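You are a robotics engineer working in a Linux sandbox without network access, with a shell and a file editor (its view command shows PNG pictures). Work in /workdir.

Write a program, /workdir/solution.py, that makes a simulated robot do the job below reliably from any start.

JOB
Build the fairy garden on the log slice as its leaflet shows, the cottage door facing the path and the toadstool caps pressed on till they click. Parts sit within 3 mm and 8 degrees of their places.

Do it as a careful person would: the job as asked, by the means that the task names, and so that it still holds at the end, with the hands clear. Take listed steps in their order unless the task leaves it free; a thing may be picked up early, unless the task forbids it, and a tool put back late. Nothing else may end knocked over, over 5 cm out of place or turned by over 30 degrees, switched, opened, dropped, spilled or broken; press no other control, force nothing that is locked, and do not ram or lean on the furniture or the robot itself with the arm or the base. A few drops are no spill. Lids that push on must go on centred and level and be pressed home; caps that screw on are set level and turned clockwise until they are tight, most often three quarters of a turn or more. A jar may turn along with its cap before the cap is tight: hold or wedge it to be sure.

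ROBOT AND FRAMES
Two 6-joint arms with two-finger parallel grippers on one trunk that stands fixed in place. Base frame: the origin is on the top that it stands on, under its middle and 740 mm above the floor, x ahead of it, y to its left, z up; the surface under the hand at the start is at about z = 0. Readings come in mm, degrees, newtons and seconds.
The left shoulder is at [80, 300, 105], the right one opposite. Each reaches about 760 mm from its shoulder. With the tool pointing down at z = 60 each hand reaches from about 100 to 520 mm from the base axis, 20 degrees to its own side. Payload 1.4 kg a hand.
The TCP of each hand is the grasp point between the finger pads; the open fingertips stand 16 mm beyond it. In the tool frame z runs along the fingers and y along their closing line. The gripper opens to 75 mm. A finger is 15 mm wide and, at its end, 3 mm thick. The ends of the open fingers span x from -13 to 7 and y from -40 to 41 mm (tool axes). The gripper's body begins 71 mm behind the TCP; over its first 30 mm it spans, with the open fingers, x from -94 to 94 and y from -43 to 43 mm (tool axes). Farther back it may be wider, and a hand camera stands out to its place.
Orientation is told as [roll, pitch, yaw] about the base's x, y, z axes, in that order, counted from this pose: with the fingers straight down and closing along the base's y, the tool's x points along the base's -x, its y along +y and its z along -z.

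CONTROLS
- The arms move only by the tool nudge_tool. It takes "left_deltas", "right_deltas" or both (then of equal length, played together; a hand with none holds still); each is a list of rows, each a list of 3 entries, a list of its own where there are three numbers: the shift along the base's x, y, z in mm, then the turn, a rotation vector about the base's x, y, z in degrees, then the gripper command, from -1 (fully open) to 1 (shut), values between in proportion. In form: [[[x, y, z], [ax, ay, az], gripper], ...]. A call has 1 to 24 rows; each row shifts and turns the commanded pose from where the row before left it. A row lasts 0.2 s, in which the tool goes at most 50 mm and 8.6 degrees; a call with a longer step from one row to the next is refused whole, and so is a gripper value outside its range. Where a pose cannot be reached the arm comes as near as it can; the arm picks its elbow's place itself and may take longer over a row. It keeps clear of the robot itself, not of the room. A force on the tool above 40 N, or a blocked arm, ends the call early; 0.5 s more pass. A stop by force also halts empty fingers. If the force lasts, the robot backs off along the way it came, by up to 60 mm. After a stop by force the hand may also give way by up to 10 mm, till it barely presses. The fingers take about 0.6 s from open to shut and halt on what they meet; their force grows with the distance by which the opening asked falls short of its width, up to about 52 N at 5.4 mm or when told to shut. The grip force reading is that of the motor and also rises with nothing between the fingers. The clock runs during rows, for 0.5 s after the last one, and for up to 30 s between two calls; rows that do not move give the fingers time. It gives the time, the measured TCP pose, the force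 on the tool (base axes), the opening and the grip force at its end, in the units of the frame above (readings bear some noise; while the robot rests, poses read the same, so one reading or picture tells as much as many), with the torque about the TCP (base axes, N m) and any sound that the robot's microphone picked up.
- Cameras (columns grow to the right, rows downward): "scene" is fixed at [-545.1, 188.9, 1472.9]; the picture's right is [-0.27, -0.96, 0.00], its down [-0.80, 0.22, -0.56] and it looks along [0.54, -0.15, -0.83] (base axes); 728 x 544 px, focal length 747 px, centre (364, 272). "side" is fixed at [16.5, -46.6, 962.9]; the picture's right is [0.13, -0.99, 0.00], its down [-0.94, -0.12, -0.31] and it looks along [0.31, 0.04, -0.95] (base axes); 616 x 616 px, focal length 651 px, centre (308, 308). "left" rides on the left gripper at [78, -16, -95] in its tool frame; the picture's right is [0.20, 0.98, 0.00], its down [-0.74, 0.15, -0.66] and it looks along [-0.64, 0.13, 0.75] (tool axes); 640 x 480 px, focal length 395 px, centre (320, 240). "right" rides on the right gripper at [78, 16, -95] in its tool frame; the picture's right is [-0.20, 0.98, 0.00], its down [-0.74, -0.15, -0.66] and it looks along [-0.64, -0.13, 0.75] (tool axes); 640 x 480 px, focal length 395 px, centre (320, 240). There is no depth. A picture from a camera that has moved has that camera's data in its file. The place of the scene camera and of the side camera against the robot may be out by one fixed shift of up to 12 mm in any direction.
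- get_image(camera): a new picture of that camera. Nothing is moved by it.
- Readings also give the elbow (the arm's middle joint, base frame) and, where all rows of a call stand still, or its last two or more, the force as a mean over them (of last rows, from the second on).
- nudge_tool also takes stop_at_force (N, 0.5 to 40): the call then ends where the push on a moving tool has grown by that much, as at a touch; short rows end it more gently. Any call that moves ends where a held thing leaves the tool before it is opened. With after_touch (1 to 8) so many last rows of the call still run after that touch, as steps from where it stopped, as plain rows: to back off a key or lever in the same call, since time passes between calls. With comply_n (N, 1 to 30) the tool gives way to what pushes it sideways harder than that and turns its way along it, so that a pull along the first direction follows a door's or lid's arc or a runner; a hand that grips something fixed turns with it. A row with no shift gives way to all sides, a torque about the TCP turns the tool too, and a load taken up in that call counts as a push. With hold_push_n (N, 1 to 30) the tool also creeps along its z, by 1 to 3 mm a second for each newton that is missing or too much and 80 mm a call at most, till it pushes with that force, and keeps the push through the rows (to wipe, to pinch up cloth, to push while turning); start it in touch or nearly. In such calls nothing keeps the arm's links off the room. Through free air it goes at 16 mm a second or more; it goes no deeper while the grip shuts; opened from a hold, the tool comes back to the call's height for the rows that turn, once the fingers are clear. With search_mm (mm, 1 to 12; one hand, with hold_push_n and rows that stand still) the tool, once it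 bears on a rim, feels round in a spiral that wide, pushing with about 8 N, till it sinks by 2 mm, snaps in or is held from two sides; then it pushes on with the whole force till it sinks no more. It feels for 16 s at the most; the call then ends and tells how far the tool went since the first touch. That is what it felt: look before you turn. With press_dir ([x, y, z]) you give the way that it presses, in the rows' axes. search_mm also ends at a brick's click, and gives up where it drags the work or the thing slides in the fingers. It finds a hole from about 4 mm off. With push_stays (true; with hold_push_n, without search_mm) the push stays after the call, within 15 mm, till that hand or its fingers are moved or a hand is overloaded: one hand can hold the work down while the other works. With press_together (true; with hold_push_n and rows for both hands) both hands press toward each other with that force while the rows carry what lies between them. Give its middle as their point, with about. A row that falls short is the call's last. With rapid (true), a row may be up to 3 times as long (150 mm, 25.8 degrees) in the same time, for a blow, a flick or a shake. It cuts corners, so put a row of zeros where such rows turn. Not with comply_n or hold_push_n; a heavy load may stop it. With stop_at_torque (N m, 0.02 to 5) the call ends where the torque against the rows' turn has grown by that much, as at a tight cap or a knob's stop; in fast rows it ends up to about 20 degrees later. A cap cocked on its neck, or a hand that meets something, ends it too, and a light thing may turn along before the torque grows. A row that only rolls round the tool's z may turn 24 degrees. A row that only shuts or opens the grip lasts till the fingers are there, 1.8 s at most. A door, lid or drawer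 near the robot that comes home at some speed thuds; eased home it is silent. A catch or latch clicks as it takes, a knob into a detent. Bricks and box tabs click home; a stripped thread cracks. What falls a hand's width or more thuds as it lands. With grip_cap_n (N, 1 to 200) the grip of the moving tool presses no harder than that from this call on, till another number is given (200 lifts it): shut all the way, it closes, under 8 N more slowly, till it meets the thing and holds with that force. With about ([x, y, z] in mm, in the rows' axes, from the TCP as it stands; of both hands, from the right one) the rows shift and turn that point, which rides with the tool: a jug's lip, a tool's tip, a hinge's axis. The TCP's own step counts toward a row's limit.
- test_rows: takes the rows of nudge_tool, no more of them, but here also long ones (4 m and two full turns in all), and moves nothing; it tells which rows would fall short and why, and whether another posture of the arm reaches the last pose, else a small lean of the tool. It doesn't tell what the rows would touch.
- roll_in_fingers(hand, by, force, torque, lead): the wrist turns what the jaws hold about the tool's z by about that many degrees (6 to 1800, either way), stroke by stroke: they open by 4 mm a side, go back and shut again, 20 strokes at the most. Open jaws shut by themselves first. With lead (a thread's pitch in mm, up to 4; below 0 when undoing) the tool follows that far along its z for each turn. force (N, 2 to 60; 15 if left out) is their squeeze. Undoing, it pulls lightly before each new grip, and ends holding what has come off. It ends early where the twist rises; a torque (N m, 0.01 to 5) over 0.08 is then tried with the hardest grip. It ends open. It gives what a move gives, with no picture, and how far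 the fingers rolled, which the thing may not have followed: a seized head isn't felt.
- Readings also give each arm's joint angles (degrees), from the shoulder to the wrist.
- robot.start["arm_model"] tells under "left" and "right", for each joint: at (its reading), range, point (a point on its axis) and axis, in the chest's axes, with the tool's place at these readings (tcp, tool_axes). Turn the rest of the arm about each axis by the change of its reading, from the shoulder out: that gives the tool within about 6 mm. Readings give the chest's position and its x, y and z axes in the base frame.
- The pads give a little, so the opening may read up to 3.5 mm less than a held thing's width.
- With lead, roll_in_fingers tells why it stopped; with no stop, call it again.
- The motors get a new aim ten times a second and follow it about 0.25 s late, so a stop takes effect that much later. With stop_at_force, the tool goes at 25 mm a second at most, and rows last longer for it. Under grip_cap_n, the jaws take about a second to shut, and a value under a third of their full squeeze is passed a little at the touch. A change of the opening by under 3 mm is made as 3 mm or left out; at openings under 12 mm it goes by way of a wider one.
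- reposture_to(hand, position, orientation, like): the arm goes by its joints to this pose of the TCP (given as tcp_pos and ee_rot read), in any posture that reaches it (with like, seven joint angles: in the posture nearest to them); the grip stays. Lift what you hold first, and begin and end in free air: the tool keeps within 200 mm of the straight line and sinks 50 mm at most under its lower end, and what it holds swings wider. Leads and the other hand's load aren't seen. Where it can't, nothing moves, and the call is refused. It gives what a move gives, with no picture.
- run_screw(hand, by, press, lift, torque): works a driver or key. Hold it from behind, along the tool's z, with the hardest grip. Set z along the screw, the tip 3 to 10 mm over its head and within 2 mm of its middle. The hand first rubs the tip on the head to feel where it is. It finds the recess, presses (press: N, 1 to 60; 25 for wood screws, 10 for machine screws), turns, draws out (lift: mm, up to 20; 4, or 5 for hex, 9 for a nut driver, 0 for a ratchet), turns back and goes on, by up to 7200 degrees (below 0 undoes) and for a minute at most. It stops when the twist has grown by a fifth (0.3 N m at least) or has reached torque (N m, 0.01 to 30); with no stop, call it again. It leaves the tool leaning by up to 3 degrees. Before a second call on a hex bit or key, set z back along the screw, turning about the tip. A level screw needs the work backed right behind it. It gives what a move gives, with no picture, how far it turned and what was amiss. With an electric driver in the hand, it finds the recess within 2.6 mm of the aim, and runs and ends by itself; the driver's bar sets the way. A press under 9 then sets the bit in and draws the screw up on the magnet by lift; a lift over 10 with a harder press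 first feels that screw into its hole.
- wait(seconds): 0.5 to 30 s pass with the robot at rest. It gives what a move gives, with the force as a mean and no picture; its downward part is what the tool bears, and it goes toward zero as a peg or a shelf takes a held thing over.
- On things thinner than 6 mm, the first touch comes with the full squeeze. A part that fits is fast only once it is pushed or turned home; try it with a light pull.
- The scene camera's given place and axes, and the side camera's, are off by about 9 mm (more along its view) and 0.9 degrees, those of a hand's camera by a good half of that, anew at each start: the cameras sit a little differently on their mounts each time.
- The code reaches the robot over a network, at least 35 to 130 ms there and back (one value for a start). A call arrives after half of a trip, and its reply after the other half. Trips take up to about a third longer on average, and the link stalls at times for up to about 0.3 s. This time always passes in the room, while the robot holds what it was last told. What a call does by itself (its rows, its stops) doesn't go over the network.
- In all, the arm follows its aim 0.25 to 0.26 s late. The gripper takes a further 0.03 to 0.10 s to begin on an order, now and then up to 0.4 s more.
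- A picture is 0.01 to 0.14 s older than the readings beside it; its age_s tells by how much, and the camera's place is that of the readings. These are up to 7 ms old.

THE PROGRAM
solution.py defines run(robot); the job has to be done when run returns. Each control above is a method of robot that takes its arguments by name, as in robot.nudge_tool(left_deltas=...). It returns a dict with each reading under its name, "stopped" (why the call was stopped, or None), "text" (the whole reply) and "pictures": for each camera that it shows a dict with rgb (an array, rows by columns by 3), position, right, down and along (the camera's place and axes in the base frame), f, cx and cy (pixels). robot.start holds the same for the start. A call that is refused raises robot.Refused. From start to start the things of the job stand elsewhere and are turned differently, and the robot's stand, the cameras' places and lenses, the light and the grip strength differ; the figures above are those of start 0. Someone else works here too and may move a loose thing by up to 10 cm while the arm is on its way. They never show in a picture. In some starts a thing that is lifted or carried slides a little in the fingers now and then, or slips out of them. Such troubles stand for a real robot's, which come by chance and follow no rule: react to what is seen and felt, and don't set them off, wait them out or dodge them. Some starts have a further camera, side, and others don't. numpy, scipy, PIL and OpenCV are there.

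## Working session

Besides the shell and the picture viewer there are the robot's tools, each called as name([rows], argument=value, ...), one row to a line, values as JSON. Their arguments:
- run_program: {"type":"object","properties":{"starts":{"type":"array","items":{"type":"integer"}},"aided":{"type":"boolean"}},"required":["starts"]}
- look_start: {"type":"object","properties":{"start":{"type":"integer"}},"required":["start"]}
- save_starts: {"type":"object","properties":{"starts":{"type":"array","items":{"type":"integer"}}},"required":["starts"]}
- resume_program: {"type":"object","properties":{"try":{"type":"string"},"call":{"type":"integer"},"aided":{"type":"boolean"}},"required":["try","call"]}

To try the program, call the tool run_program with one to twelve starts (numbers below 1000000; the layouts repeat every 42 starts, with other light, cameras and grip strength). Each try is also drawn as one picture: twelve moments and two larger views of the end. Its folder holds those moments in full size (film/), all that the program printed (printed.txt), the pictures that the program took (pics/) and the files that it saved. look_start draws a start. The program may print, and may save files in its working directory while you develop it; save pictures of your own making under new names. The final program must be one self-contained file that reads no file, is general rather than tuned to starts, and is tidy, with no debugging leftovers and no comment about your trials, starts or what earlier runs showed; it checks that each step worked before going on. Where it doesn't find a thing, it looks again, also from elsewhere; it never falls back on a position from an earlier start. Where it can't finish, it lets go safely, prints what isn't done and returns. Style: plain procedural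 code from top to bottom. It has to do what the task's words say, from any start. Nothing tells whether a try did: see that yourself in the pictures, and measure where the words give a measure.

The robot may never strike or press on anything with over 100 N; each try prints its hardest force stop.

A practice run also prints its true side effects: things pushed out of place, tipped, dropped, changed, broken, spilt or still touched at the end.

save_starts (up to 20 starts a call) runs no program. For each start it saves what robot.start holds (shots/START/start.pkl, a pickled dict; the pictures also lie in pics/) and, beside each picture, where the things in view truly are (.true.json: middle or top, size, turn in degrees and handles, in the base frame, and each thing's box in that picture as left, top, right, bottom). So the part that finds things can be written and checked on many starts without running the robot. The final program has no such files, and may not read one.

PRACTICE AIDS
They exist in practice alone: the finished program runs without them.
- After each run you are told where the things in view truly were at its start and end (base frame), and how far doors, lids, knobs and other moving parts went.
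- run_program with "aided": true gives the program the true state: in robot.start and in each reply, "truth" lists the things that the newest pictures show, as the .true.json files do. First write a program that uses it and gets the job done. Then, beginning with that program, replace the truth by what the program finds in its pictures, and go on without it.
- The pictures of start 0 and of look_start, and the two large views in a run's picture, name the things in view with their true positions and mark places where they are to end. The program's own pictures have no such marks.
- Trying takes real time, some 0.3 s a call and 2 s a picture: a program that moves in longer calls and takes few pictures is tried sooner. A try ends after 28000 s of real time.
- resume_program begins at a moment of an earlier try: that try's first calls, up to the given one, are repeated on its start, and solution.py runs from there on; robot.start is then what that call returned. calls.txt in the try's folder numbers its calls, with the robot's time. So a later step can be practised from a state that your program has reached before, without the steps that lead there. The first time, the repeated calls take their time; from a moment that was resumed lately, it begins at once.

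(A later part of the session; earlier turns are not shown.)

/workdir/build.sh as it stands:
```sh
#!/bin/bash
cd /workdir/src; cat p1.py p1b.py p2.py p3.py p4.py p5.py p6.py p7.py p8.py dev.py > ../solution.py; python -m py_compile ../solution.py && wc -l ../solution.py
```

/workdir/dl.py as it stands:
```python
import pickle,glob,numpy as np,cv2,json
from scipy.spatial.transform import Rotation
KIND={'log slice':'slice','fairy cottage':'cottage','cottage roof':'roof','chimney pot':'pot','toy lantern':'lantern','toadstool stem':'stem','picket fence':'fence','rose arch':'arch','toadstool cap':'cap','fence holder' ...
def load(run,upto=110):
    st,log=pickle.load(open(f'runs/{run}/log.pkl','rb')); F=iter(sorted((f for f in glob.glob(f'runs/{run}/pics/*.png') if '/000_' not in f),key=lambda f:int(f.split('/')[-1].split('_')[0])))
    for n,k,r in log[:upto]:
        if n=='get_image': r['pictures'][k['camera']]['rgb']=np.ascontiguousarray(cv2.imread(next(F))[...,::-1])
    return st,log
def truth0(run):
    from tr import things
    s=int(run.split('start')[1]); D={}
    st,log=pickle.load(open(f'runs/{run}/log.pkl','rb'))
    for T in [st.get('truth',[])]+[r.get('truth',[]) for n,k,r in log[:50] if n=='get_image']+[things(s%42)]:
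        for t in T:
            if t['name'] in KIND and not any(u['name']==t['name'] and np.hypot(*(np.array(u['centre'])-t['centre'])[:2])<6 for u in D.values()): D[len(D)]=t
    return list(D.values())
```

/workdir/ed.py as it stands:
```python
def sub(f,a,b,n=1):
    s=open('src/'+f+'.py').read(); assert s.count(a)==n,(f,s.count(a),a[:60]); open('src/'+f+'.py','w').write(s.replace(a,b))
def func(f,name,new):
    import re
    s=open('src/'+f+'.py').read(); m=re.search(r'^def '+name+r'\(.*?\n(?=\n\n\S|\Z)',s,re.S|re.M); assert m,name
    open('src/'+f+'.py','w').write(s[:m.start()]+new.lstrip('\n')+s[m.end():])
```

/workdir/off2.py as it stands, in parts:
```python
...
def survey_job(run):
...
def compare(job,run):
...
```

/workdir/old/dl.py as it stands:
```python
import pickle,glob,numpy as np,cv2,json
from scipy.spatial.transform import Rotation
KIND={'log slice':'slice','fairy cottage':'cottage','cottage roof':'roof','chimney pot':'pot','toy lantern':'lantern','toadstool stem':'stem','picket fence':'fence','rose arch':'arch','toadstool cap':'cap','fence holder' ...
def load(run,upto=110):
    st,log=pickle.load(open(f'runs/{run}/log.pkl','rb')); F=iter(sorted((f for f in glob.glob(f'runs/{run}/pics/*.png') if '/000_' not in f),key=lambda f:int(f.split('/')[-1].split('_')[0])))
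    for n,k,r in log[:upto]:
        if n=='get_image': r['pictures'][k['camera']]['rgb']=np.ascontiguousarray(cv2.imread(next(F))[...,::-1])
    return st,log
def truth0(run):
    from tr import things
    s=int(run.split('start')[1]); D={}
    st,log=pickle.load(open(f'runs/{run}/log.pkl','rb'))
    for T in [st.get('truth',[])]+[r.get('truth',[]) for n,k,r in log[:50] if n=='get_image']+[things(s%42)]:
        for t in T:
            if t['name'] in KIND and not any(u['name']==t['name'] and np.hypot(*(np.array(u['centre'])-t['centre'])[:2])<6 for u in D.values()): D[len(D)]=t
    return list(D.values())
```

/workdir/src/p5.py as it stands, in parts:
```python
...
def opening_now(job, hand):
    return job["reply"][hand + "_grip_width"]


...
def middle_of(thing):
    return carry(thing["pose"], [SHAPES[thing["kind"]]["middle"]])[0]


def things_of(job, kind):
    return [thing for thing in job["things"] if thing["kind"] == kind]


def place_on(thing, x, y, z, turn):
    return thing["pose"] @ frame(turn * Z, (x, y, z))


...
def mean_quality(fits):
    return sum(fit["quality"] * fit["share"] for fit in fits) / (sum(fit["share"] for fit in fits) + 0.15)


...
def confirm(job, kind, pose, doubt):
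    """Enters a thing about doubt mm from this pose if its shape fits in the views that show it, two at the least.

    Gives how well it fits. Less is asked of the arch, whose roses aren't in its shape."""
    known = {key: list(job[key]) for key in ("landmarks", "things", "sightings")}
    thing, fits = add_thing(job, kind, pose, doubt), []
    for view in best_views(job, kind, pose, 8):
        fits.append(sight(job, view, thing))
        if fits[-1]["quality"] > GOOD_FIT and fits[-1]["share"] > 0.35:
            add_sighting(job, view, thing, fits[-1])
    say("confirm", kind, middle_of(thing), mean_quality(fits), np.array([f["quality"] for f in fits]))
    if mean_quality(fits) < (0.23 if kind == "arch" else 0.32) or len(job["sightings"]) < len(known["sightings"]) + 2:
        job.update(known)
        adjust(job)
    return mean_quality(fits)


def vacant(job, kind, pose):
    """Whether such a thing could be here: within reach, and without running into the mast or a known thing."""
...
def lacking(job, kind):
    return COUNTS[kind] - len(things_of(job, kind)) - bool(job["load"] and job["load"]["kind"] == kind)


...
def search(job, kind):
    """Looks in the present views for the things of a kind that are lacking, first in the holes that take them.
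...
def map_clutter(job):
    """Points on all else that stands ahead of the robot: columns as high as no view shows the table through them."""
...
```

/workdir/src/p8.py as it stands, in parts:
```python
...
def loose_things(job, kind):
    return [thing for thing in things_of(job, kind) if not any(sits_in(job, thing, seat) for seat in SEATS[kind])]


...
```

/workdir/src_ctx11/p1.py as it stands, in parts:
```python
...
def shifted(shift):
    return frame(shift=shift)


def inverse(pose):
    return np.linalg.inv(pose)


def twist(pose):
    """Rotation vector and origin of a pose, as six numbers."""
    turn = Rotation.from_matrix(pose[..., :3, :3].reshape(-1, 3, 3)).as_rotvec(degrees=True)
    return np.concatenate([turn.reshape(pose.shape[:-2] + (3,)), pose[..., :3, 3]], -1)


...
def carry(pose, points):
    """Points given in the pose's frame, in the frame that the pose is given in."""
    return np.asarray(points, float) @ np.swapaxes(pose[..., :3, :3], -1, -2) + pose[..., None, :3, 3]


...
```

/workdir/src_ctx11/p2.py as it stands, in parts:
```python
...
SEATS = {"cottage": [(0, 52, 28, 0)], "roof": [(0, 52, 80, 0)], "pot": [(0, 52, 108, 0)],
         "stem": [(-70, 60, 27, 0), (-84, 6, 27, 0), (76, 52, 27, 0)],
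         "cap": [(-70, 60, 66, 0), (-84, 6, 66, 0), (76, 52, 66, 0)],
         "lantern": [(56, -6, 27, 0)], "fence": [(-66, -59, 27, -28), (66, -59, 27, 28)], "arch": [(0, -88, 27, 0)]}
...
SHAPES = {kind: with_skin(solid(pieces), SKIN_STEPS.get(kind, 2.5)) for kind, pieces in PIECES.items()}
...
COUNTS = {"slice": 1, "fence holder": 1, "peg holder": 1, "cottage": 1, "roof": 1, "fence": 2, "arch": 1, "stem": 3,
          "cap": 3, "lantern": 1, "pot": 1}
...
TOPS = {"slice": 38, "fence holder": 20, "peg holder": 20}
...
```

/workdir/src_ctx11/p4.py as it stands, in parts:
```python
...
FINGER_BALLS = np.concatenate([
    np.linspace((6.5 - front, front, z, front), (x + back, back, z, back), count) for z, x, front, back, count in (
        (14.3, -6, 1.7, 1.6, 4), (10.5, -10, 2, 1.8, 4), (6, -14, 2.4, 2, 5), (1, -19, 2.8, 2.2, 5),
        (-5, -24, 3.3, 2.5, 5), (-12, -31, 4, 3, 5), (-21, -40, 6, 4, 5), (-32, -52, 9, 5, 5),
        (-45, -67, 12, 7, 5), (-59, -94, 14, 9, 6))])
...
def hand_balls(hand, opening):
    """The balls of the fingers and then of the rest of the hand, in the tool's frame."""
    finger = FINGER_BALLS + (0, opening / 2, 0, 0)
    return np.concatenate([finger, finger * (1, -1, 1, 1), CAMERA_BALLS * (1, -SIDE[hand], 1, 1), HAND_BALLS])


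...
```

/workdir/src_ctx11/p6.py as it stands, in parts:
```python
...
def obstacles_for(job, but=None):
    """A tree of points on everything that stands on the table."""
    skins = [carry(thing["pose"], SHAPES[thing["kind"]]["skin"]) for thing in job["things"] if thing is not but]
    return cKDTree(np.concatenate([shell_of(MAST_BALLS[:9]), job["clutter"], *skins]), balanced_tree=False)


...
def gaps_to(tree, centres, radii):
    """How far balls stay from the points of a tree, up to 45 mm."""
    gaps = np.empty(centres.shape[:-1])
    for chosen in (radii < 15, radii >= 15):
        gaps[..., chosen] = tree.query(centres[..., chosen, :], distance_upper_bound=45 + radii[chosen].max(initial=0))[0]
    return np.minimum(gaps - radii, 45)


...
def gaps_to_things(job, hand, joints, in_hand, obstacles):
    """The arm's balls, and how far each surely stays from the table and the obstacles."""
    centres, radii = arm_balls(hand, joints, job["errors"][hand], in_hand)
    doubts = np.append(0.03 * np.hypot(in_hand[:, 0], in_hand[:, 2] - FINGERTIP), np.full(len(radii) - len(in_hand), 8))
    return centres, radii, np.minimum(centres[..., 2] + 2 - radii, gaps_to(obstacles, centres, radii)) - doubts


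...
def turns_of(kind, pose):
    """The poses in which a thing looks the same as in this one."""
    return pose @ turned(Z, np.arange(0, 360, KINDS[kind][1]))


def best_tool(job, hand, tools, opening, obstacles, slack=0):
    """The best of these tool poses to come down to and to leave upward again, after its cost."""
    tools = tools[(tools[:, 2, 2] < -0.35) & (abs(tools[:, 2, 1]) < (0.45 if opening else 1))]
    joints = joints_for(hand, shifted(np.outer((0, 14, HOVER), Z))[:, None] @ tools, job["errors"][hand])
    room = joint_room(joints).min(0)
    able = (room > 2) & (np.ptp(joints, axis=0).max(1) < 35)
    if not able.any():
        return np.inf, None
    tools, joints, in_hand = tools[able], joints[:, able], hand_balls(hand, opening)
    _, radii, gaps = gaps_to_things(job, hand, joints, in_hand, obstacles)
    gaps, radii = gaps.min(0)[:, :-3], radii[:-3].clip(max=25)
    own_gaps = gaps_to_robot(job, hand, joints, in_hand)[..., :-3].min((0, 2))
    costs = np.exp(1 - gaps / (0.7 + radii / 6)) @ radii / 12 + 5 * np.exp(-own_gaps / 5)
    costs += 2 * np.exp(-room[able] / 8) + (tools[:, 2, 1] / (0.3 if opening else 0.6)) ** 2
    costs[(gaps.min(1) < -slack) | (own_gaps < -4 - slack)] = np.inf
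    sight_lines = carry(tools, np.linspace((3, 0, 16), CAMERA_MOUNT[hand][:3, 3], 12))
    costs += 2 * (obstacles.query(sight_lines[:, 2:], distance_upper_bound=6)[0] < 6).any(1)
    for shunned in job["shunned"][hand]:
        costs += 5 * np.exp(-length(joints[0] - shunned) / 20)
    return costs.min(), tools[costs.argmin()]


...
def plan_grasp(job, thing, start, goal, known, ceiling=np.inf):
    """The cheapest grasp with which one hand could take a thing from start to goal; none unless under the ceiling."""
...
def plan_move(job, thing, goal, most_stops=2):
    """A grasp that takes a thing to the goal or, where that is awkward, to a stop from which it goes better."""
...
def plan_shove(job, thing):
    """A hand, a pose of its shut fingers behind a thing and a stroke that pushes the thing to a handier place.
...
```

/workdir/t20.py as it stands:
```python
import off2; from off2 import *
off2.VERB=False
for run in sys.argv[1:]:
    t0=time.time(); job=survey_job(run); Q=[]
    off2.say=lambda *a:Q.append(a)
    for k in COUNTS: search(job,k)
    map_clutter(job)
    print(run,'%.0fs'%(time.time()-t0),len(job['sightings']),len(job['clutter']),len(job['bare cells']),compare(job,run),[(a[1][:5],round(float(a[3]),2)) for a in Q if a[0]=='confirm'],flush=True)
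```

View /workdir/v/a.png

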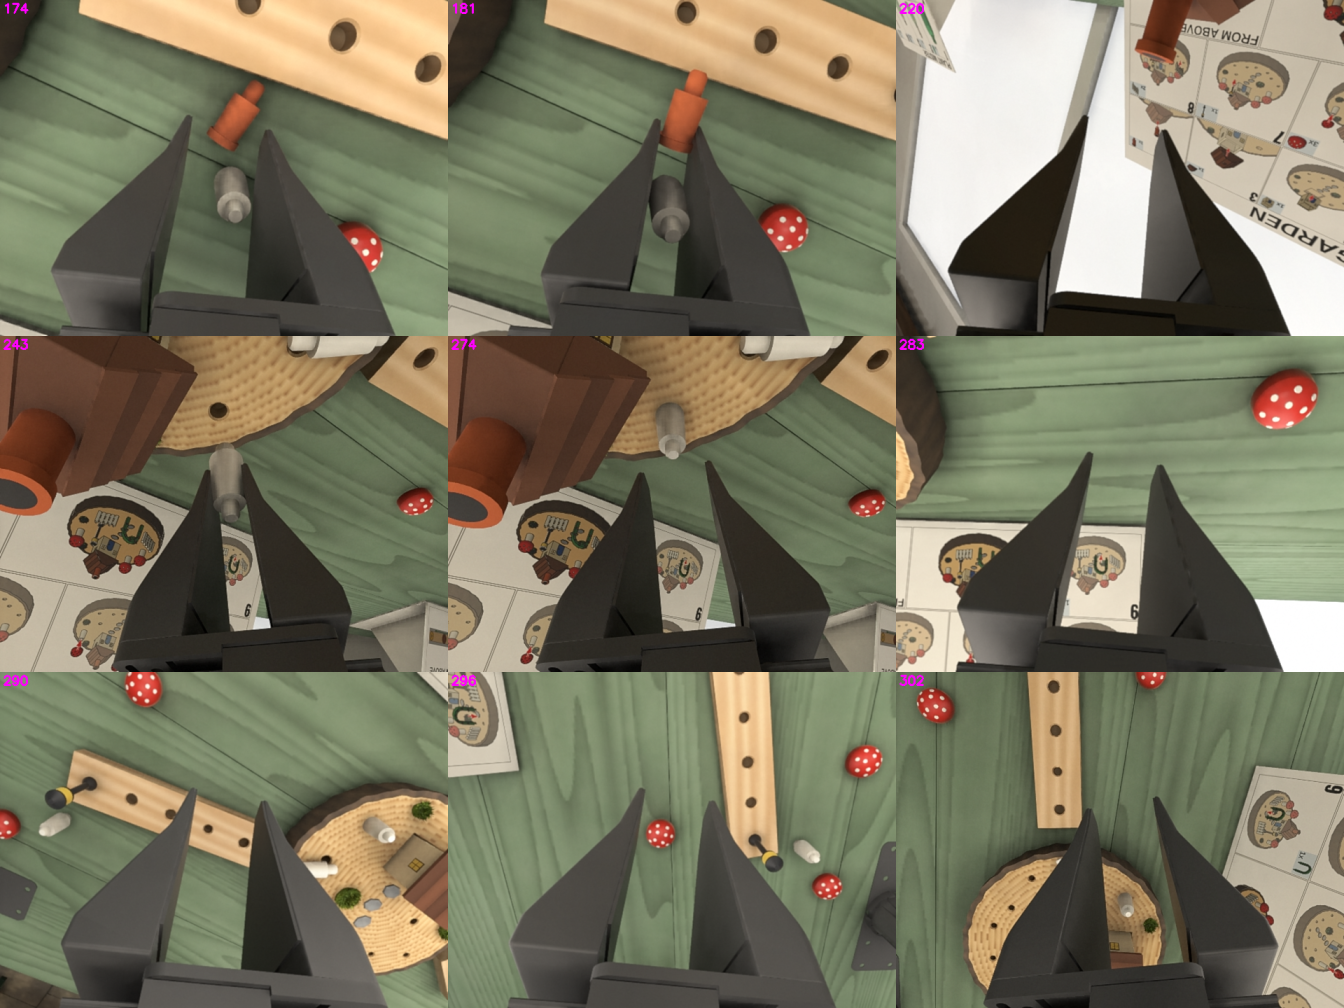

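```bash
cd /workdir; cat src/p4.py; cat t25.py | head -30; cat rp.py; grep -n "best_tool" src/p6.py src/p7.py src/p8.py
```

```text
# ---------------------------------------------------------------- the robot's bulk, as balls (x, y, z, radius)

FINGER_BALLS = np.concatenate([
    np.linspace((6.5 - front, front, z, front), (x + back, back, z, back), count) for z, x, front, back, count in (
        (14.3, -6, 1.7, 1.6, 4), (10.5, -10, 2, 1.8, 4), (6, -14, 2.4, 2, 5), (1, -19, 2.8, 2.2, 5),
        (-5, -24, 3.3, 2.5, 5), (-12, -31, 4, 3, 5), (-21, -40, 6, 4, 5), (-32, -52, 9, 5, 5),
        (-45, -67, 12, 7, 5), (-59, -94, 14, 9, 6))])
HAND_BALLS = np.concatenate([np.c_[grid((-80, -55, -32, -8), (-30, 0, 30), [-78]), np.full(12, 16)],
                             np.linspace((-44, 0, -105, 32), (-44, 0, -185, 32), 4)])
CAMERA_BALLS = np.array([(0, 0, -115, 10), (22, 4, -113, 10), (44, 8, -110, 10), (64, 12, -107, 10),
                         (87, 18, -105, 22)])
LINK_BALLS = [np.linspace((0, 0, -85, 36), (10, 0, 0, 50), 3), np.linspace((0, 0, 45, 38), (0, 0, 264, 42), 6),
              np.linspace((-60, 0, 30, 38), (-60, 0, 245, 40), 6),
              np.array([(0, 0, 40, 36), (-45, 0, 74.5, 34), (-70, 0, 74.5, 38)])]
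MAST_BALLS = np.concatenate([np.c_[grid((-17, 17), (-17, 17), (10, 32)), np.full(8, 25)], [(0, 0, 70, 38)],
                             np.linspace((0, 0, 100, 28), (-120, 0, 400, 28), 9)])


def hand_balls(hand, opening):
    """The balls of the fingers and then of the rest of the hand, in the tool's frame."""
    finger = FINGER_BALLS + (0, opening / 2, 0, 0)
    return np.concatenate([finger, finger * (1, -1, 1, 1), CAMERA_BALLS * (1, -SIDE[hand], 1, 1), HAND_BALLS])


def arm_balls(hand, joints, errors, in_hand):
    """Centres and radii of the balls in the hand and then of the links from the wrist down, in the base frame."""
    links = true_links(hand, joints, errors)
    groups = [(links[..., 5, :, :] @ WRIST_TO_TCP, in_hand)]
    groups += [(links[..., index, :, :], LINK_BALLS[index]) for index in (3, 2, 1, 0)]
    return (np.concatenate([carry(pose, balls[:, :3]) for pose, balls in groups], -2),
            np.concatenate([balls[:, 3] for _, balls in groups]))
import off2; from off2 import *
from tr import things
off2.VERB=False
ims=[];names=[]
for run in sys.argv[1:]:
    f=f'v/sj_{run}.pkl'
    if os.path.exists(f): job=pickle.load(open(f,'rb'))
    else:
        job=survey_job(run)
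        for k in [*COUNTS,'slice']: search(job,k)
        job['robot']=None; pickle.dump(job,open(f,'wb'))
    map_clutter(job); s=int(run.split('start')[1])%42
    L=[t for t in things(s) if 'leaflet' in t['name']]; im=topmap(job); out=None
    if L:
        t=L[0]; g=grid(np.linspace(-210,210,22),np.linspace(0,1,14))
        P=carry(frame(t['yaw']*Z,(*t['centre'][:2],0)),np.c_[g[:,0],-96.5+134*g[:,1],265*g[:,1]])
        C=job['clutter']; d=[length((C[C[:,2]>p[2]-10]-p)[:,:2]).min(initial=999) for p in P]
        # columns are hollow: a point is inside if the clutter has a top above it nearby
        out=np.round(np.max(np.reshape(d,(22,14)),0))
        for p in P[(g[:,1]==0)|(g[:,1]==1)]: cv2.circle(im,(int(im.shape[1]-3*((p[1]-MAP_Y[0])/10+.5)),int(im.shape[0]-3*((p[0]-MAP_X[0])/10+.5))),1,(255,0,255),-1)
    print(run,compare(job,run),out,flush=True); ims.append(im); names.append(s)
mont(ims,3,'v/a.png',names,1)
"""Replays a logged try with the present (or its own) code and keeps every fit for drawing: rp.py run [own]"""
import os,sys,pickle,glob,time
os.environ['OPENBLAS_NUM_THREADS']='1'
import numpy as np,cv2
from mont import mont
cv2.setNumThreads(1); np.set_printoptions(suppress=True,linewidth=200,precision=2)
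class Done(BaseException): pass
class Replay:
    class Refused(Exception): pass
    def __init__(s,run,upto):
        s.start,s.log=pickle.load(open(f'runs/{run}/log.pkl','rb')); s.i=0; s.upto=min(upto,len(s.log))
        F=sorted((f for f in glob.glob(f'runs/{run}/pics/*.png') if '/000_' not in f),key=lambda f:int(os.path.basename(f).split('_')[0]))
        s.files=dict(zip([i for i,e in enumerate(s.log) if e[0]=='get_image'],F))
    def __getattr__(s,name):
        def call(**k):
            if s.i>=s.upto: raise Done
            n,k0,r=s.log[s.i]
            if n!=name or set(k)!=set(k0): print('diverged at',s.i,n,name); raise Done
            if n=='get_image': r={**r,'pictures':{k['camera']:{**r['pictures'][k['camera']],'rgb':np.ascontiguousarray(cv2.imread(s.files[s.i])[...,::-1])}}}
            s.i+=1
            if isinstance(r,str): raise s.Refused(r)
            return r
        return call
def replay(run,upto=10**9,own=True,keep=lambda i:False,verbose=False,hook=None):
    src=open(f'runs/{run}/solution.py' if own else 'solution.py').read().split('# ---- development wrapper')[0]
    R=Replay(run,upto); G={'JOB':[]}
    G['say']=lambda *a: verbose and print(R.i,*[np.round(x,2).tolist() if isinstance(x,(np.ndarray,float,np.floating)) else x for x in a])
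    exec(compile(src,'solution','exec'),G); fits=[]; m=G['measure']
    def measure(view,kind,pose,others,pivot,cov):
        f=m(view,kind,pose,others,pivot,cov)
        if keep(R.i): fits.append(dict(i=R.i,view={**view,'bins':view['bins'].copy()},kind=kind,pose=pose,others=others,pivot=pivot,cov=cov,fit=f,caller=sys._getframe(1).f_code.co_name))
        return f
    G['measure']=measure
    if hook: hook(G,R)
    try: G['run'](R)
    except Done: pass
    G['measure']=m
    return G,R,fits
def overlay(G,fs,crop=None,zoom=1,dim=True):
    v=fs[0]['view']; im=v['smooth'].copy()
    if dim: im[fs[-1]['view']['bins']==G['HIDDEN']]=(im[fs[-1]['view']['bins']==G['HIDDEN']]*0.75)
    P=[G['visible_edges'](f['view'],G['SHAPES'][f['kind']],f['fit']['pose'],f['others'])[1] for f in fs]
    x0=y0=0
    if crop:
        c=G['project'](v,G['carry'](fs[0]['fit']['pose'],[G['SHAPES'][fs[0]['kind']]['middle']]))[0]
        x0,y0=int(np.clip(c[0]-crop/2,0,640-crop)),int(np.clip(c[1]-crop/2,0,480-crop)); im=im[y0:y0+crop,x0:x0+crop]
    im=cv2.resize(im,None,fx=zoom,fy=zoom,interpolation=cv2.INTER_CUBIC)
    for p,col in zip(P,[(0,255,255),(255,0,255),(255,255,0),(0,255,0)]*9):
        for u in ((p-(x0,y0)+.5)*zoom).astype(int):
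            if 0<=u[0]<im.shape[1] and 0<=u[1]<im.shape[0]: im[u[1]:u[1]+1+(zoom>1),u[0]:u[0]+1+(zoom>1)]=col
    return im
def sheet(G,fits,idx,cols=3,**k):
    ims=[]
    for i in idx:
        fs=[f for f in fits if f['i']==i]; best={}
        for f in fs:
            key=(f['kind'],f['caller'][:4] if f['caller']!='<listcomp>' else 'look')
            if key not in best or f['fit']['quality']>best[key]['fit']['quality']: best[key]=f
        ims.append(overlay(G,list(best.values()),**k))
    mont(ims,cols,'v/a.png',list(idx),1)
if __name__=='__main__':
    idx=[int(x) for x in sys.argv[2].split(',')]
    G,R,fits=replay(sys.argv[1],max(idx),keep=lambda i:i in idx)
    crop=int(sys.argv[3]) if len(sys.argv)>3 else None
    sheet(G,fits,idx,cols=min(len(idx),2 if len(idx)==4 else 3),crop=crop,zoom=max(1,520//crop) if crop else 1)
src/p6.py:257:def best_tool(job, hand, tools, opening, obstacles, slack=0):
src/p6.py:313:                        known[key] = best_tool(job, hand, turns_of(kind, pose) @ tool, hold["opening"], obstacles)
src/p6.py:393:        effort, tool = best_tool(job, hand, tools, 0, obstacles) if len(tools) else (np.inf, None)
src/p6.py:395:            effort += best_tool(job, hand, shifted([part * stroke]) @ tool, 0, obstacles)[0]
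src/p7.py:133:    return best_tool(job, load["hand"], poses @ inverse(load["pose"]), load["opening"], obstacles_for(job), 2)
```

```bash
cd /workdir; python - <<'E'
from ed import *
sub('p6','''def best_tool(job, hand, tools, opening, obstacles, slack=0):
    """The best of these tool poses to come down to and to leave upward again, after its cost."""
''','''def best_tool(job, hand, tools, opening, width, obstacles, slack=0):
    """The best of these tool poses to come down to and to leave upward again, after its cost.

    The fingers need room both at the opening and shut to the width, lest they catch a second thing."""
''')
sub('p6','''    gaps, radii = gaps.min(0)[:, :-3], radii[:-3].clip(max=25)
''','''    gaps = np.minimum(gaps, gaps_to_things(job, hand, joints, hand_balls(hand, width), obstacles)[2])
    gaps, radii = gaps.min(0)[:, :-3], radii[:-3].clip(max=25)
''')
sub('p6','''                        known[key] = best_tool(job, hand, turns_of(kind, pose) @ tool, hold["opening"], obstacles)
''','''                        options = turns_of(kind, pose) @ tool
                        known[key] = best_tool(job, hand, options, hold["opening"], hold["width"], obstacles)
''')
sub('p6','best_tool(job, hand, tools, 0, obstacles)','best_tool(job, hand, tools, 0, 0, obstacles)')
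sub('p6','@ tool, 0, obstacles)[0]','@ tool, 0, 0, obstacles)[0]')
sub('p7','''    return best_tool(job, load["hand"], poses @ inverse(load["pose"]), load["opening"], obstacles_for(job), 2)
''','''    hand, tools = load["hand"], poses @ inverse(load["pose"])
    return best_tool(job, hand, tools, load["opening"], opening_now(job, hand), obstacles_for(job), 2)
''')
E
./build.sh; ls v/sj_*; ls -la v/sj_* | head -3; cat > t33.py <<'E'
"""Builds survey jobs for all layouts: t33.py part"""
import off2; from off2 import *
off2.VERB=False
runs={}
for d in sorted(glob.glob('runs/02[1268]_start*')+glob.glob('runs/027_start8*')+glob.glob('runs/019_start*')+glob.glob('runs/018_start*')): runs[int(d.split('start')[1])%42]=d[5:]
for s in sorted(runs)[int(sys.argv[1])::2]:
    run=runs[s]; job=survey_job(run)
    for k in [*COUNTS,'slice']: search(job,k)
    map_clutter(job); print(s,run,compare(job,run),[k for k in COUNTS if lacking(job,k)],flush=True)
    job['robot']=None; job['views']=[]; pickle.dump(job,open(f'v/lay{s}.pkl','wb'))
E
(python t33.py 0 > a.log 2>&1 & python t33.py 1 > b.log 2>&1; wait); cat a.log b.log | sort -n | cut -c1-220
```

```text
1962 ../solution.py
v/sj_026_start700040.pkl
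v/sj_026_start840000.pkl
v/sj_026_start840001.pkl
v/sj_026_start840002.pkl
v/sj_026_start840005.pkl
v/sj_026_start840006.pkl
v/sj_026_start840007.pkl
v/sj_026_start840013.pkl
v/sj_026_start840015.pkl
-rw-r--r-- 1 agent agent 34392912 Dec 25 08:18 v/sj_026_start700040.pkl
-rw-r--r-- 1 agent agent 34335645 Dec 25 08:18 v/sj_026_start840000.pkl
-rw-r--r-- 1 agent agent 34331737 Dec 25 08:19 v/sj_026_start840001.pkl
0 026_start840000 ['gauge 11.8 0.20 err 0.4/2.5', 'FALSE peg holder [85. 33. 10.]'] []
1 026_start840001 ['gauge 6.8 0.47 err 0.5/1.2', 'FALSE peg holder [409. 326.  10.]'] []
2 026_start840002 ['gauge 5.8 0.29 err 0.6/1.0', 'FALSE peg holder [137. -31.  10.]'] []
3 027_start840003 ['gauge 6.5 0.60 err 0.8/1.5', 'FALSE fence holder [ 350. -535.   10.]', 'FALSE peg holder [128. -32.  10.]'] []
4 026_start420004 ['gauge 12.1 1.39 err 0.6/1.2', 'MISS toadstool stem [166.0, 374.0, 8.0]'] ['stem']
5 026_start840005 ['gauge 7.7 -0.23 err 0.5/1.4', 'OFF cottage d0.9 tilt 0/0 dyaw -179 z 30'] []
6 026_start840006 ['gauge 3.2 0.02 err 0.4/0.7'] []
7 026_start840007 ['gauge 4.8 -0.83 err 0.8/1.6', 'MISS toadstool stem [382.0, 160.0, 24.0]', 'OFF cottage d0.9 tilt 0/0 dyaw -179 z 30'] []
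8 027_start840008 ['gauge 3.4 0.22 err 0.6/1.1', 'FALSE peg holder [246. 306.  10.]'] []
9 027_start840009 ['gauge 9.6 0.95 err 0.5/0.8'] []
10 027_start840010 ['gauge 6.6 -0.02 err 0.6/1.7', 'OFF cottage d0.6 tilt 0/0 dyaw -179 z 30'] []
11 027_start840011 ['gauge 10.5 -0.53 err 0.4/0.9', 'OFF cottage d0.8 tilt 0/0 dyaw -179 z 30'] []
12 026_start420012 ['gauge 12.9 -0.85 err 0.7/1.2', 'OFF cottage d0.8 tilt 0/0 dyaw -179 z 30'] []
13 026_start840013 ['gauge 6.0 0.76 err 0.6/1.2', 'FALSE peg holder [230. 133.  10.]'] []
14 027_start840014 ['gauge 2.6 0.62 err 0.4/1.1'] []
15 026_start840015 ['gauge 6.6 -0.00 err 0.6/1.3', 'FALSE peg holder [178. 150.  10.]'] []
16 027_start840016 ['gauge 10.7 1.30 err 0.9/1.3'] []
17 027_start840017 ['gauge 5.5 0.24 err 0.5/1.4'] []
18 027_start840018 ['gauge 1.9 -0.13 err 0.5/1.3', 'FALSE peg holder [142.  90.  10.]'] []
19 027_start840019 ['gauge 6.5 0.27 err 0.7/1.7'] []
20 027_start840020 ['gauge 11.3 -0.55 err 0.4/0.9', 'FALSE peg holder [129.  72.  10.]'] []
21 026_start420021 ['gauge 4.1 0.07 err 0.5/1.5', 'FALSE fence holder [359.  10.  10.]', 'FALSE peg holder [234. 496.  10.]'] []
22 028_start840022 ['gauge 13.5 0.57 err 0.5/1.1', 'FALSE peg holder [102. -18.  10.]'] []
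23 028_start840023 ['gauge 2.8 0.18 err 0.5/0.9', 'FALSE peg holder [240. 106.  10.]'] []
24 028_start840024 ['gauge 8.1 0.76 err 0.4/1.8'] []
25 028_start840025 ['gauge 6.8 0.73 err 0.6/1.1', 'FALSE peg holder [263. 100.  10.]'] []
26 026_start700040 ['gauge 4.2 -0.16 err 0.8/1.8'] []
27 028_start840027 ['gauge 2.4 -0.20 err 0.5/1.5', 'FALSE peg holder [269. 104.  10.]'] []
28 028_start840028 ['gauge 6.4 -0.37 err 0.6/1.4'] []
29 028_start840029 ['gauge 5.9 -0.30 err 0.5/1.3', 'FALSE peg holder [238. 111.  10.]'] []
30 028_start840030 ['gauge 16.1 1.05 err 0.7/1.6', 'OFF cottage d1.0 tilt 0/0 dyaw 179 z 30'] []
31 028_start840031 ['gauge 6.4 -0.46 err 0.8/1.0', 'FALSE peg holder [149. -17.  10.]'] []
32 028_start840032 ['gauge 3.4 0.35 err 0.5/1.5', 'FALSE fence holder [ 349. -531.   10.]', 'FALSE peg holder [256.  12.  10.]'] []
33 028_start840033 ['gauge 7.5 0.73 err 0.6/1.6'] []
34 028_start840034 ['gauge 2.8 0.23 err 0.5/1.5'] []
35 022_start420035 ['gauge 7.8 1.58 err 0.8/1.8', 'FALSE peg holder [199. 333.  10.]', 'MISS toadstool cap [15.0, 417.0, 10.0]', 'OFF cottage d0.6 tilt 0/0 dyaw 179 z 30'] ['cap']
36 019_start36 ['gauge 3.9 -0.87 err 0.8/1.8'] []
37 021_start37 ['gauge 5.1 -0.55 err 0.8/1.3', 'FALSE peg holder [261. 143.  10.]'] []
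38 021_start38 ['gauge 6.0 -0.43 err 0.3/1.0', 'MISS toadstool stem [310.0, 306.0, 8.0]'] ['stem']
39 021_start39 ['gauge 8.9 0.41 err 0.7/1.5'] []
40 021_start40 ['gauge 3.4 -0.01 err 0.8/1.3', 'FALSE peg holder [243. 102.  10.]', 'OFF cottage d0.8 tilt 0/0 dyaw 179 z 30'] []
41 021_start83 ['gauge 1.7 0.51 err 0.4/0.8', 'FALSE peg holder [97. 34. 10.]', 'MISS toadstool stem [-65.0, -55.0, 24.0]'] ['stem']
```

```bash
cd /workdir; cat > t34.py <<'E'
"""Plans whole builds offline: t34.py srcdir layouts"""
import os,sys,time,pickle
os.environ['OPENBLAS_NUM_THREADS']='1'
for f in('p1','p1b','p2','p3','p4','p5','p6','p7','p8'): exec(compile(open(f'{sys.argv[1]}/{f}.py').read(),f,'exec'))
cv2.setNumThreads(1); say=lambda *a:0
for s in eval(sys.argv[2]):
    job=pickle.load(open(f'v/lay{s}.pkl','rb')); t0=time.process_time(); out=[]
    for kind,seats in SEATS.items():
        for seat in seats:
            for n in range(4):
                goal,things=place_on(things_of(job,'slice')[0],*seat),loose_things(job,kind)
                if not things: break
                thing=min(things,key=lambda t:len(things)>1 and plan_grasp(job,t,t['pose'],goal,{},5)['cost']); g=plan_move(job,thing,goal)
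                if 'hand' not in g:
                    try: h,tool,stroke=plan_shove(job,thing); thing['pose']=shifted(.8*stroke*(1,1,0))@thing['pose']; out.append(kind[:3]+':SHOVE')
                    except Setback: out.append(kind[:3]+':STUCK'); break
                    continue
                out.append('%s%s%.1f'%(kind[:3],':' if g['goal'] is goal else '>',g['cost'])); thing['pose']=g['goal']
                if g['goal'] is goal: job['pressed seats']=job.get('pressed seats',set())|{seat}; break
    print(s,'%.0fs'%(time.process_time()-t0),' '.join(out),flush=True)
E
sed -i 's/job=pickle.load(open(f.v\/lay{s}.pkl.,.rb.)); /&job["pressed seats"]=set(); /' t34.py
(python t34.py src_ctx11 'range(42)' > a.log 2>&1 & python t34.py src 'range(42)' > b.log 2>&1; wait); cat > t35.py <<'E'
A=open('a.log').read().strip().split('\n');B=open('b.log').read().strip().split('\n')
for a,b in zip(A,B):
    a=a.split();b=b.split()
    if len(a)!=len(b): print(*a,'\n  ',*b); continue
    d=[x+'->'+y for x,y in zip(a[2:],b[2:]) if x[:4]!=y[:4] or x[4:]!=y[4:] and (x[4] in 'S' or y[4] in 'S' or abs(float(x[4:])-float(y[4:]))>.5)]
    print(a[0],a[1],b[1],*d,'|',*[y for y in b[2:] if y[3]=='>' or y[4]=='S' or float(y[4:])>5])
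E
python t35.py
```

```text
Still running in the background as job /tmp/bash_jobs.1000/a53d432d38da (pid 13757).
```

```bash
cat /tmp/bash_jobs.1000/a53d432d38da/stdout /tmp/bash_jobs.1000/a53d432d38da/stderr
```

```text
0 10s 17s |
1 6s 9s |
2 8s 13s |
3 12s 17s | cot:5.8
4 7s 13s |
5 7s 11s |
6 8s 14s |
7 9s 34s ste:0.4->ste:4.9 |
8 13s 21s |
9 6s 10s |
10 8s 14s |
11 8s 13s |
12 18s 28s |
13 12s 20s | pot>2.2
14 5s 8s fen:0.6->fen:1.2 |
15 16s 22s | cot>3.4
16 11s 17s |
17 15s 19s | cap:SHOVE
18 15s 23s | ste>2.5
19 20s 33s | ste>1.4 ste:5.7
20 7s 13s |
21 5s 8s |
22 8s 15s | ste:6.0
23 9s 16s |
24 7s 11s | ste:5.3
25 11s 19s |
26 8s 13s |
27 17s cot:0.4 roo:1.5 pot:9.9 ste:0.7 ste:0.4 ste:0.8 cap:0.5 cap:0.6 cap:2.7 lan:0.9 fen:0.4 fen:0.4 arc:0.4 
   27 30s cot:0.4 roo:1.5 pot>2.8 pot:4.8 ste:0.7 ste:0.4 ste:0.8 cap:0.5 cap:0.6 cap:2.7 lan:0.9 fen:0.4 fen:0.4 arc:0.4
28 8s 14s |
29 11s 19s fen:1.0->fen:1.6 |
30 5s 8s |
31 7s 12s |
32 8s 13s |
33 17s 28s |
34 8s 14s |
35 7s 11s |
36 10s 16s |
37 21s 32s | ste>2.0 ste:5.1
38 6s 9s |
39 7s 11s |
40 8s 12s |
41 8s 12s | arc>1.2
```

```bash
cd /workdir; grep "^7 " a.log b.log; cat > t36.py <<'E'
import off2; from off2 import *
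for s in range(42):
    job=pickle.load(open(f'v/lay{s}.pkl','rb')); C=cKDTree(job['clutter'])
    out=[]
    for t in job['things']:
        if t['kind'] in TOPS: continue
        d,i=C.query(carry(t['pose'],SHAPES[t['kind']]['skin']))
        if d.min()<25: out.append((t['kind'],middle_of(t).round().tolist(),round(d.min()),job['clutter'][i[d.argmin()]].tolist()))
    if out: print(s,out)
E
python t36.py
```

```text
a.log:7 9s cot:1.7 roo:1.9 pot:0.9 ste:0.9 ste:0.4 ste:2.7 cap:0.7 cap:0.6 cap:0.5 lan:1.0 fen:0.6 fen:0.5 arc:0.7
b.log:7 34s cot:1.7 roo:1.9 pot:0.9 ste:1.0 ste:4.9 ste:2.6 cap:0.7 cap:0.6 cap:0.5 lan:1.0 fen:0.6 fen:0.5 arc:0.7
38 [('cap', [347.0, 324.0, 10.0], 23, [310.0, 310.0, 5.0])]
```

```bash
cd /workdir; cat > t37.py <<'E'
import off2; from off2 import *
job=pickle.load(open('v/lay7.pkl','rb')); job['pressed seats']=set()
print([(t['kind'],middle_of(t).round().tolist()) for t in job['things']])
S=things_of(job,'slice')[0]
for k in ('cottage','roof','pot'): things_of(job,k)[0]['pose']=place_on(S,*SEATS[k][0])
for seat in SEATS['stem']:
    goal=place_on(S,*seat); L=[]
    for t in loose_things(job,'stem'):
        g=plan_grasp(job,t,t['pose'],goal,{}); print(seat,middle_of(t).round(),g['cost'],g.get('hand'),g.get('width'),twist(g['tool']) if 'tool' in g else 0); L.append((g['cost'],id(t),t))
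    min(L)[2]['pose']=goal
E
python t37.py
```

```text
[('slice', [371.0, -67.0, 26.0]), ('fence holder', [451.0, -298.0, 10.0]), ('peg holder', [237.0, 244.0, 10.0]), ('cottage', [197.0, -284.0, 30.0]), ('roof', [236.0, -386.0, 19.0]), ('fence', [451.0, -298.0, 32.0]), ('fence', [409.0, -307.0, 32.0]), ('arch', [495.0, -289.0, 50.0]), ('stem', [429.0, 209.0, 24.0]), ('stem', [411.0, 251.0, 23.0]), ('stem', [429.0, 208.0, 24.0]), ('cap', [283.0, 419.0, 10.0]), ('cap', [153.0, 15.0, 10.0]), ('cap', [173.0, -88.0, 10.0]), ('lantern', [242.0, 327.0, 49.0]), ('pot', [301.0, 135.0, 17.0])]
(-70, 60, 27, 0) [429. 209.  24.] 5.0267767087498605 left 15 [100.26 131.   -15.88 427.68 213.09  47.36]
(-70, 60, 27, 0) [411. 251.  23.] 1.0112678970087354 left 16 [ 19.36 151.92  -4.65 409.12 251.34  33.56]
(-70, 60, 27, 0) [429. 208.  24.] 5.105498822794047 left 15 [116.89 118.15 -18.51 428.83 212.49  47.36]
(-84, 6, 27, 0) [429. 209.  24.] 4.912736965244138 left 15 [103.4  135.1  -10.87 428.02 211.82  47.72]
(-84, 6, 27, 0) [429. 208.  24.] 4.985599056929365 left 15 [120.27 121.57 -12.64 428.84 211.18  47.72]
(76, 52, 27, 0) [429. 208.  24.] 2.641951332816392 right 16 [-53.08 126.23  21.99 426.9  206.45  32.83]
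```

```bash
cd /workdir; python - <<'E'
from ed import *
sub('p5','''    if mean_quality(fits) < (0.23 if kind == "arch" else 0.32) or len(job["sightings"]) < len(known["sightings"]) + 2:
''','''    if (mean_quality(fits) < (0.23 if kind == "arch" else 0.32) or len(job["sightings"]) < len(known["sightings"]) + 2
            or not vacant(known, kind, thing["pose"])):
''')
sub('p6','''    gaps = np.minimum(gaps, gaps_to_things(job, hand, joints, hand_balls(hand, width), obstacles)[2])
    gaps, radii = gaps.min(0)[:, :-3], radii[:-3].clip(max=25)
''','''    gaps, radii = gaps.min(0)[:, :-3], radii[:-3].clip(max=25)
    shut = hand_balls(hand, width)[:2 * len(FINGER_BALLS)]
    gaps[:, :len(shut)] = np.minimum(gaps[:, :len(shut)], gaps_to(obstacles, carry(tools, shut[:, :3]), shut[:, 3]) - 1)
''')
E
./build.sh; python t20.py 026_start840007 | cut -c1-600; grep -n "stem" runs/026_start840007/say.txt | head -14 | cut -c1-250; python t34.py src '(27,14,29,19)'; grep "^27 \|^14 \|^29 \|^19 " b.log
```

```text
1964 ../solution.py
026_start840007 25s 104 17862 7378 ['gauge 5.2 -0.80 err 0.9/1.6', 'MISS toadstool stem [382.0, 160.0, 24.0]', 'OFF cottage d1.0 tilt 0/0 dyaw -179 z 30'] [('slice', 0.71), ('fence', 0.54), ('peg h', 0.67), ('cotta', 0.67), ('roof', 0.52), ('fence', 0.5), ('fence', 0.56), ('arch', 0.38), ('stem', 0.57), ('stem', 0.57), ('stem', 0.49), ('stem', 0.06), ('stem', 0.05), ('cap', 0.41), ('cap', 0.51), ('cap', 0.55), ('lante', 0.62), ('pot', 0.58)]
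29:79 125s stem [(0.01, 435.0, 2.0), (0.0, 416.0, -145.0), (-0.0, 381.0, 20.0)]
30:79 125s stem [(0.79, 425.0, 209.0), (0.78, 408.0, 250.0), (0.74, 380.0, 163.0), (0.62, 25.0, 39.0), (0.6, -39.0, -0.0), (0.56, -64.0, -460.0), (0.56, 5.0, -54.0), (0.4, -88.0, 520.0)]
32:79 125s confirm stem [426.43, 208.94, 23.5] 0.57 [0.63, 0.69, 0.62, 0.63, 0.66, 0.64, 0.43, 0.37]
34:79 125s confirm stem [409.72, 250.32, 23.5] 0.57 [0.6, 0.6, 0.65, 0.63, 0.7, 0.65, 0.46, 0.35]
36:79 125s confirm stem [428.07, 207.54, 23.5] 0.49 [0.69, 0.56, 0.51, 0.53, 0.43, 0.29, 0.0, 0.48]
51:79 125s found [('slice', [371.0, -67.0, 26.0]), ('fence holder', [451.0, -298.0, 10.0]), ('peg holder', [237.0, 244.0, 10.0]), ('cottage', [197.0, -284.0, 30.0]), ('roof', [236.0, -386.0, 19.0]), ('fence', [451.0, -298.0, 32.0]), ('fence', [409.0,
159:221 304s ====== stem (-70, 60, 27, 0)
163:228 317s observe stem 0.76 0.87 1.0 196 [-0.15, -0.21, 1.24, -0.67, -2.21, 2.03]
164:232 320s observe stem 0.66 0.73 1.0 211 [-0.1, -0.02, -0.64, -0.67, -0.93, 1.03]
165:235 323s gripped stem 16 14.9 [-0.15, -0.04, 0.2, 0.94, 0.9, -0.8]
167:240 328s load stem 0.79 176 [-0.1, 0.21, 0.04, -0.75, 0.16, -0.44] 14.9
168:240 328s ====== stem (-70, 60, 27, 0)
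171:246 334s load stem 0.82 178 [-0.0, 0.0, 0.0, 0.0, 0.0, 0.0] 14.9
175:250 337s load stem 0.78 177 [-0.0, 0.0, 0.0, 0.0, 0.0, 0.0] 14.9
27 22s cot:0.4 roo:1.5 pot>2.8 pot:4.8 ste:0.7 ste:0.4 ste:0.8 cap:0.5 cap:0.6 cap:2.7 lan:0.9 fen:0.4 fen:0.3 arc:0.4
14 6s cot:0.8 roo:2.4 pot:0.6 ste:0.7 ste:0.4 ste:0.4 cap:0.5 cap:0.8 cap:0.9 lan:0.7 fen:0.4 fen:1.1 arc:0.5
29 13s cot:0.4 roo:0.9 pot:0.7 ste:0.7 ste:0.4 ste:0.7 cap:0.7 cap:1.7 cap:1.4 lan:0.8 fen:0.4 fen:1.6 arc:0.5
19 23s cot:0.8 roo:0.9 pot:0.7 ste:0.6 ste:1.9 ste>1.4 ste:5.7 cap:0.5 cap:0.5 cap:3.4 lan:0.7 fen:0.3 fen:0.3 arc:0.7
14 8s cot:0.8 roo:2.4 pot:0.6 ste:0.7 ste:0.3 ste:0.4 cap:0.5 cap:0.8 cap:0.9 lan:0.7 fen:0.4 fen:1.2 arc:0.5
19 33s cot:0.8 roo:0.9 pot:0.6 ste:0.6 ste:1.9 ste>1.4 ste:5.7 cap:0.5 cap:0.5 cap:3.4 lan:0.7 fen:0.3 fen:0.4 arc:0.7
27 30s cot:0.4 roo:1.5 pot>2.8 pot:4.8 ste:0.7 ste:0.4 ste:0.8 cap:0.5 cap:0.6 cap:2.7 lan:0.9 fen:0.4 fen:0.4 arc:0.4
29 19s cot:0.4 roo:0.9 pot:0.7 ste:0.7 ste:0.4 ste:0.7 cap:0.8 cap:1.7 cap:1.4 lan:0.8 fen:0.4 fen:1.6 arc:0.5
```

```bash
cd /workdir; cat src/p3.py
```

```text
# ---------------------------------------------------------------- fitting a shape to a picture

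def project(view, points):
    """Pixels of points that are given in the camera's frame."""
    return points[..., :2] / np.maximum(points[..., 2:], 1) * view["focal"] + view["centre"]


def rays_through(view, pixels):
    return np.concatenate([(pixels - view["centre"]) / view["focal"], np.ones(pixels.shape[:-1] + (1,))], -1)


def bins_at(view, pixels):
    """The colour bins at these pixels. The picture's border counts as hidden, and so does all beyond it."""
    columns, rows = np.moveaxis(np.clip(pixels + 0.5, 0, 2 * view["centre"]).astype(int), -1, 0)
    return view["bins"][rows, columns]


def mask_of(view, scene):
    """Where the (shape, pose) pairs show in a view. Poses are in the camera's frame."""
    mask = np.zeros(view["smooth"].shape[:2], np.uint8)
    for points in (carry(pose, corners) for shape, pose in scene for corners in shape["pieces"]):
        if points[:, 2].min() > 10:
            cv2.fillConvexPoly(mask, cv2.convexHull(project(view, points).round().astype(np.int32)), 1)
    return mask


def match_colours(view, shape, pose, others, reach):
    """Slides the shape across the picture, by up to reach mm, to where the colours bear it out best.

    Poses are in the camera's frame. Gives the score (1 at best, 0 for nothing there), the share of the shape that
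    is in sight, and the pose."""
    corners = np.clip(project(view, carry(pose, shape["corners"])), -150, 2 * view["centre"] + 150)
    step = max(1, np.sqrt(np.ptp(corners, axis=0).prod()) / np.clip(shape["radius"] / 3, 18, 40))
    spans = [np.arange(values.min() - 2 * step, values.max() + 3 * step, step) for values in corners.T]
    pixels = grid(*spans)
    rays = rays_through(view, pixels)
    depth, owner, colour, _ = cast([(shape, pose)], rays)
    other_depth, _, other_colour, _ = cast(others, rays)
    counts = np.bincount(colour[owner == 0], minlength=1)
    inside = (owner == 0) & (depth < other_depth) & ((other_colour != STONE) | (colour != WHITE))
    around = cv2.dilate(np.uint8(inside).reshape(len(spans[0]), -1), np.ones((5, 5))).ravel() > 0
    around &= (owner < 0) & (other_colour != counts.argmax())
    if inside.sum() < 5:
        return 0, 0, pose
    weights = np.append(counts[colour[inside]] ** -0.5 / np.sqrt(counts).sum(),
                        np.full(around.sum(), -inside.sum() / counts.sum() / (around.sum() + 1))) / 2
    colours = np.append(colour[inside], np.full(around.sum(), counts.argmax()))
    pixels = np.concatenate([pixels[inside], pixels[around]])
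    scale = carry(pose, [shape["middle"]])[0, 2] / view["focal"]
    slide, span = np.zeros(2), reach / scale
    while True:
        slides = slide + grid(range(-4, 5), range(-4, 5)) * span / 4
        bins = bins_at(view, pixels + slides[:, None])
        scores = LIKENESS[bins, colours] @ weights
        best = np.argmax(scores - 0.04 * (length(slides) * scale / reach) ** 2)
        slide, span = slides[best], span / 2
        if span < max(2.4, step):
            return scores[best], (bins[best] != HIDDEN) @ abs(weights), shifted((*slide * scale, 0)) @ pose


def colours_agree(view, shape, pose, others):
    """How well the colours bear out the part of a shape that is in sight, and that part's share."""
    score, share, _ = match_colours(view, shape, pose, others, 0.01)
    return score / (share + 0.02), share


def visible_edges(view, shape, pose, others):
    """Points on the edges that the shape shows: in the camera's frame, as pixels, the ways across, the colours."""
    facing = (shape["sides"] @ (inverse(pose)[:3, 3] - shape["ends"][:, 0])[..., None])[..., 0] > 0
    sharp = (shape["sides"][:, 0] * shape["sides"][:, 1]).sum(1) < 0.8
    ends = carry(pose, shape["ends"][(facing.sum(1) == 1) | (facing.all(1) & sharp)])
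    places = project(view, ends) / view["centre"] - 1
    ends = ends[(places.min(1) < 1).all(1) & (places.max(1) > -1).all(1) & (ends[..., 2].min(1) > 15)]
    runs = np.diff(project(view, ends), axis=1)[:, 0]
    reached = np.append(0, np.cumsum(np.minimum(length(runs), 600)))
    stations = np.arange(1, reached[-1], max(2, reached[-1] / 700))
    on = np.searchsorted(reached, stations) - 1
    points = ends[on, 0] + ((stations - reached[on]) / np.diff(reached)[on])[:, None] * (ends[on, 1] - ends[on, 0])
    pixels, across = project(view, points), unit(runs[on]) @ np.array([[0, 1], [-1, 0]])
    rays = rays_through(view, pixels + np.array([0, -1.2, 1.2])[:, None, None] * across)
    depth, owner, colour, normal = (found.reshape((3, len(points)) + found.shape[1:])
                                    for found in cast([(shape, pose)] + others, rays.reshape(-1, 3)))
    hidden = (depth[0] < points[:, 2] - 0.5) | ((owner[1:] > 0) & (depth[1:] < points[:, 2] - 3)).any(0)
    hidden |= (bins_at(view, pixels + np.array([-3, 3])[:, None, None] * across) == HIDDEN).any(0)
    marked = (colour[1] != colour[2]) | (abs(depth[1] - depth[2]) > 6) | ((normal[1] * normal[2]).sum(1) < 0.7)
    keep = ~hidden & marked & (owner[1:] == 0).any(0)
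    return points[keep], pixels[keep], across[keep], colour[1:, keep]


def find_edges(view, pixels, across, colours, radius):
    """How many pixels across each expected edge lies in the picture, and how clear it is there, from 0 to 1."""
    offsets = np.arange(-round(radius) - 2, round(radius) + 2.1, 0.5)
    places = pixels[:, None] + across[:, None] * offsets[:, None]
    levels = cv2.remap(view["smooth"], np.float32(places), None, cv2.INTER_LINEAR, None, cv2.BORDER_REPLICATE) * 1.0
    change = length(levels[:, 4:] - levels[:, :-4])
    contrast = (change / (levels[:, 4:] + levels[:, :-4] + 40).mean(-1))[:, 1:-1]
    bins = bins_at(view, places)
    agreement = (bins[:, :-6] != HIDDEN) * (bins[:, 6:] != HIDDEN) * 1.0
    for side, colour in zip((bins[:, :-6], bins[:, 6:]), colours[..., None]):
        agreement *= np.where(colour < 0, 1, 0.7 + 0.3 * LIKENESS[side, colour])
    peaks = (change[:, 1:-1] >= change[:, 2:]) & (change[:, 1:-1] >= change[:, :-2])
    scores = peaks * np.minimum(contrast, 0.5) * agreement * np.exp(-0.85 * (offsets[3:-3] / radius) ** 2)
    row, best = np.arange(len(pixels)), scores.argmax(1)
    before, at, after = (change[row, best + shift] for shift in range(3))
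    fine = 0.25 * np.clip((before - after) / (before - 2 * at + after - 1e-9), -1, 1)
    return offsets[best + 3] + fine, (scores[row, best] > 0) * np.minimum(contrast[row, best] / 0.15, 1) ** 2


def fit_edges(view, shape, pose, others, pivot, covariance, start, reach):
    """Fits the shape to the picture's edges, searching from start on and up to reach pixels across.

    The shape is expected at pose, give or take a turn and a shift with this covariance in the pivot's frame."""
    change = twist(inverse(pivot) @ start @ inverse(pose) @ pivot)
    stiffness = np.linalg.inv(covariance)
    fit = {"pose": start, "edges": 0, "count": 0}
    for radius in np.geomspace(reach, 1.8, 5):
        points, pixels, across, colours = visible_edges(view, shape, fit["pose"], others)
        if len(points) < 8:
            return {**fit, "edges": 0}
        offsets, clearness = find_edges(view, pixels, across, colours, radius)
        slopes = np.c_[across, -(across * points[:, :2]).sum(1) / points[:, 2]] * view["focal"] / points[:, 2:]
        levers = carry(inverse(pivot), points) - change[3:]
        jacobian = np.c_[np.radians(np.cross(levers, slopes @ pivot[:3, :3])), slopes @ pivot[:3, :3]]
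        step = np.zeros(6)
        for _ in range(3):
            weighted = jacobian.T * clearness / (1 + (3 * (offsets - jacobian @ step) / radius) ** 2)
            step = np.linalg.solve(weighted @ jacobian + stiffness, weighted @ offsets - stiffness @ change)
        change, offsets = change + step, offsets - jacobian @ step
        fit = {"pose": pivot @ frame(change[:3], change[3:]) @ inverse(pivot) @ pose, "count": len(points),
               "pivot": pivot @ shifted(change[3:]), "information": weighted @ jacobian, "pull": weighted @ offsets,
               "edges": np.mean(np.sqrt(clearness) / (1 + (offsets / 0.9) ** 4)), "change": change}
    return fit
```

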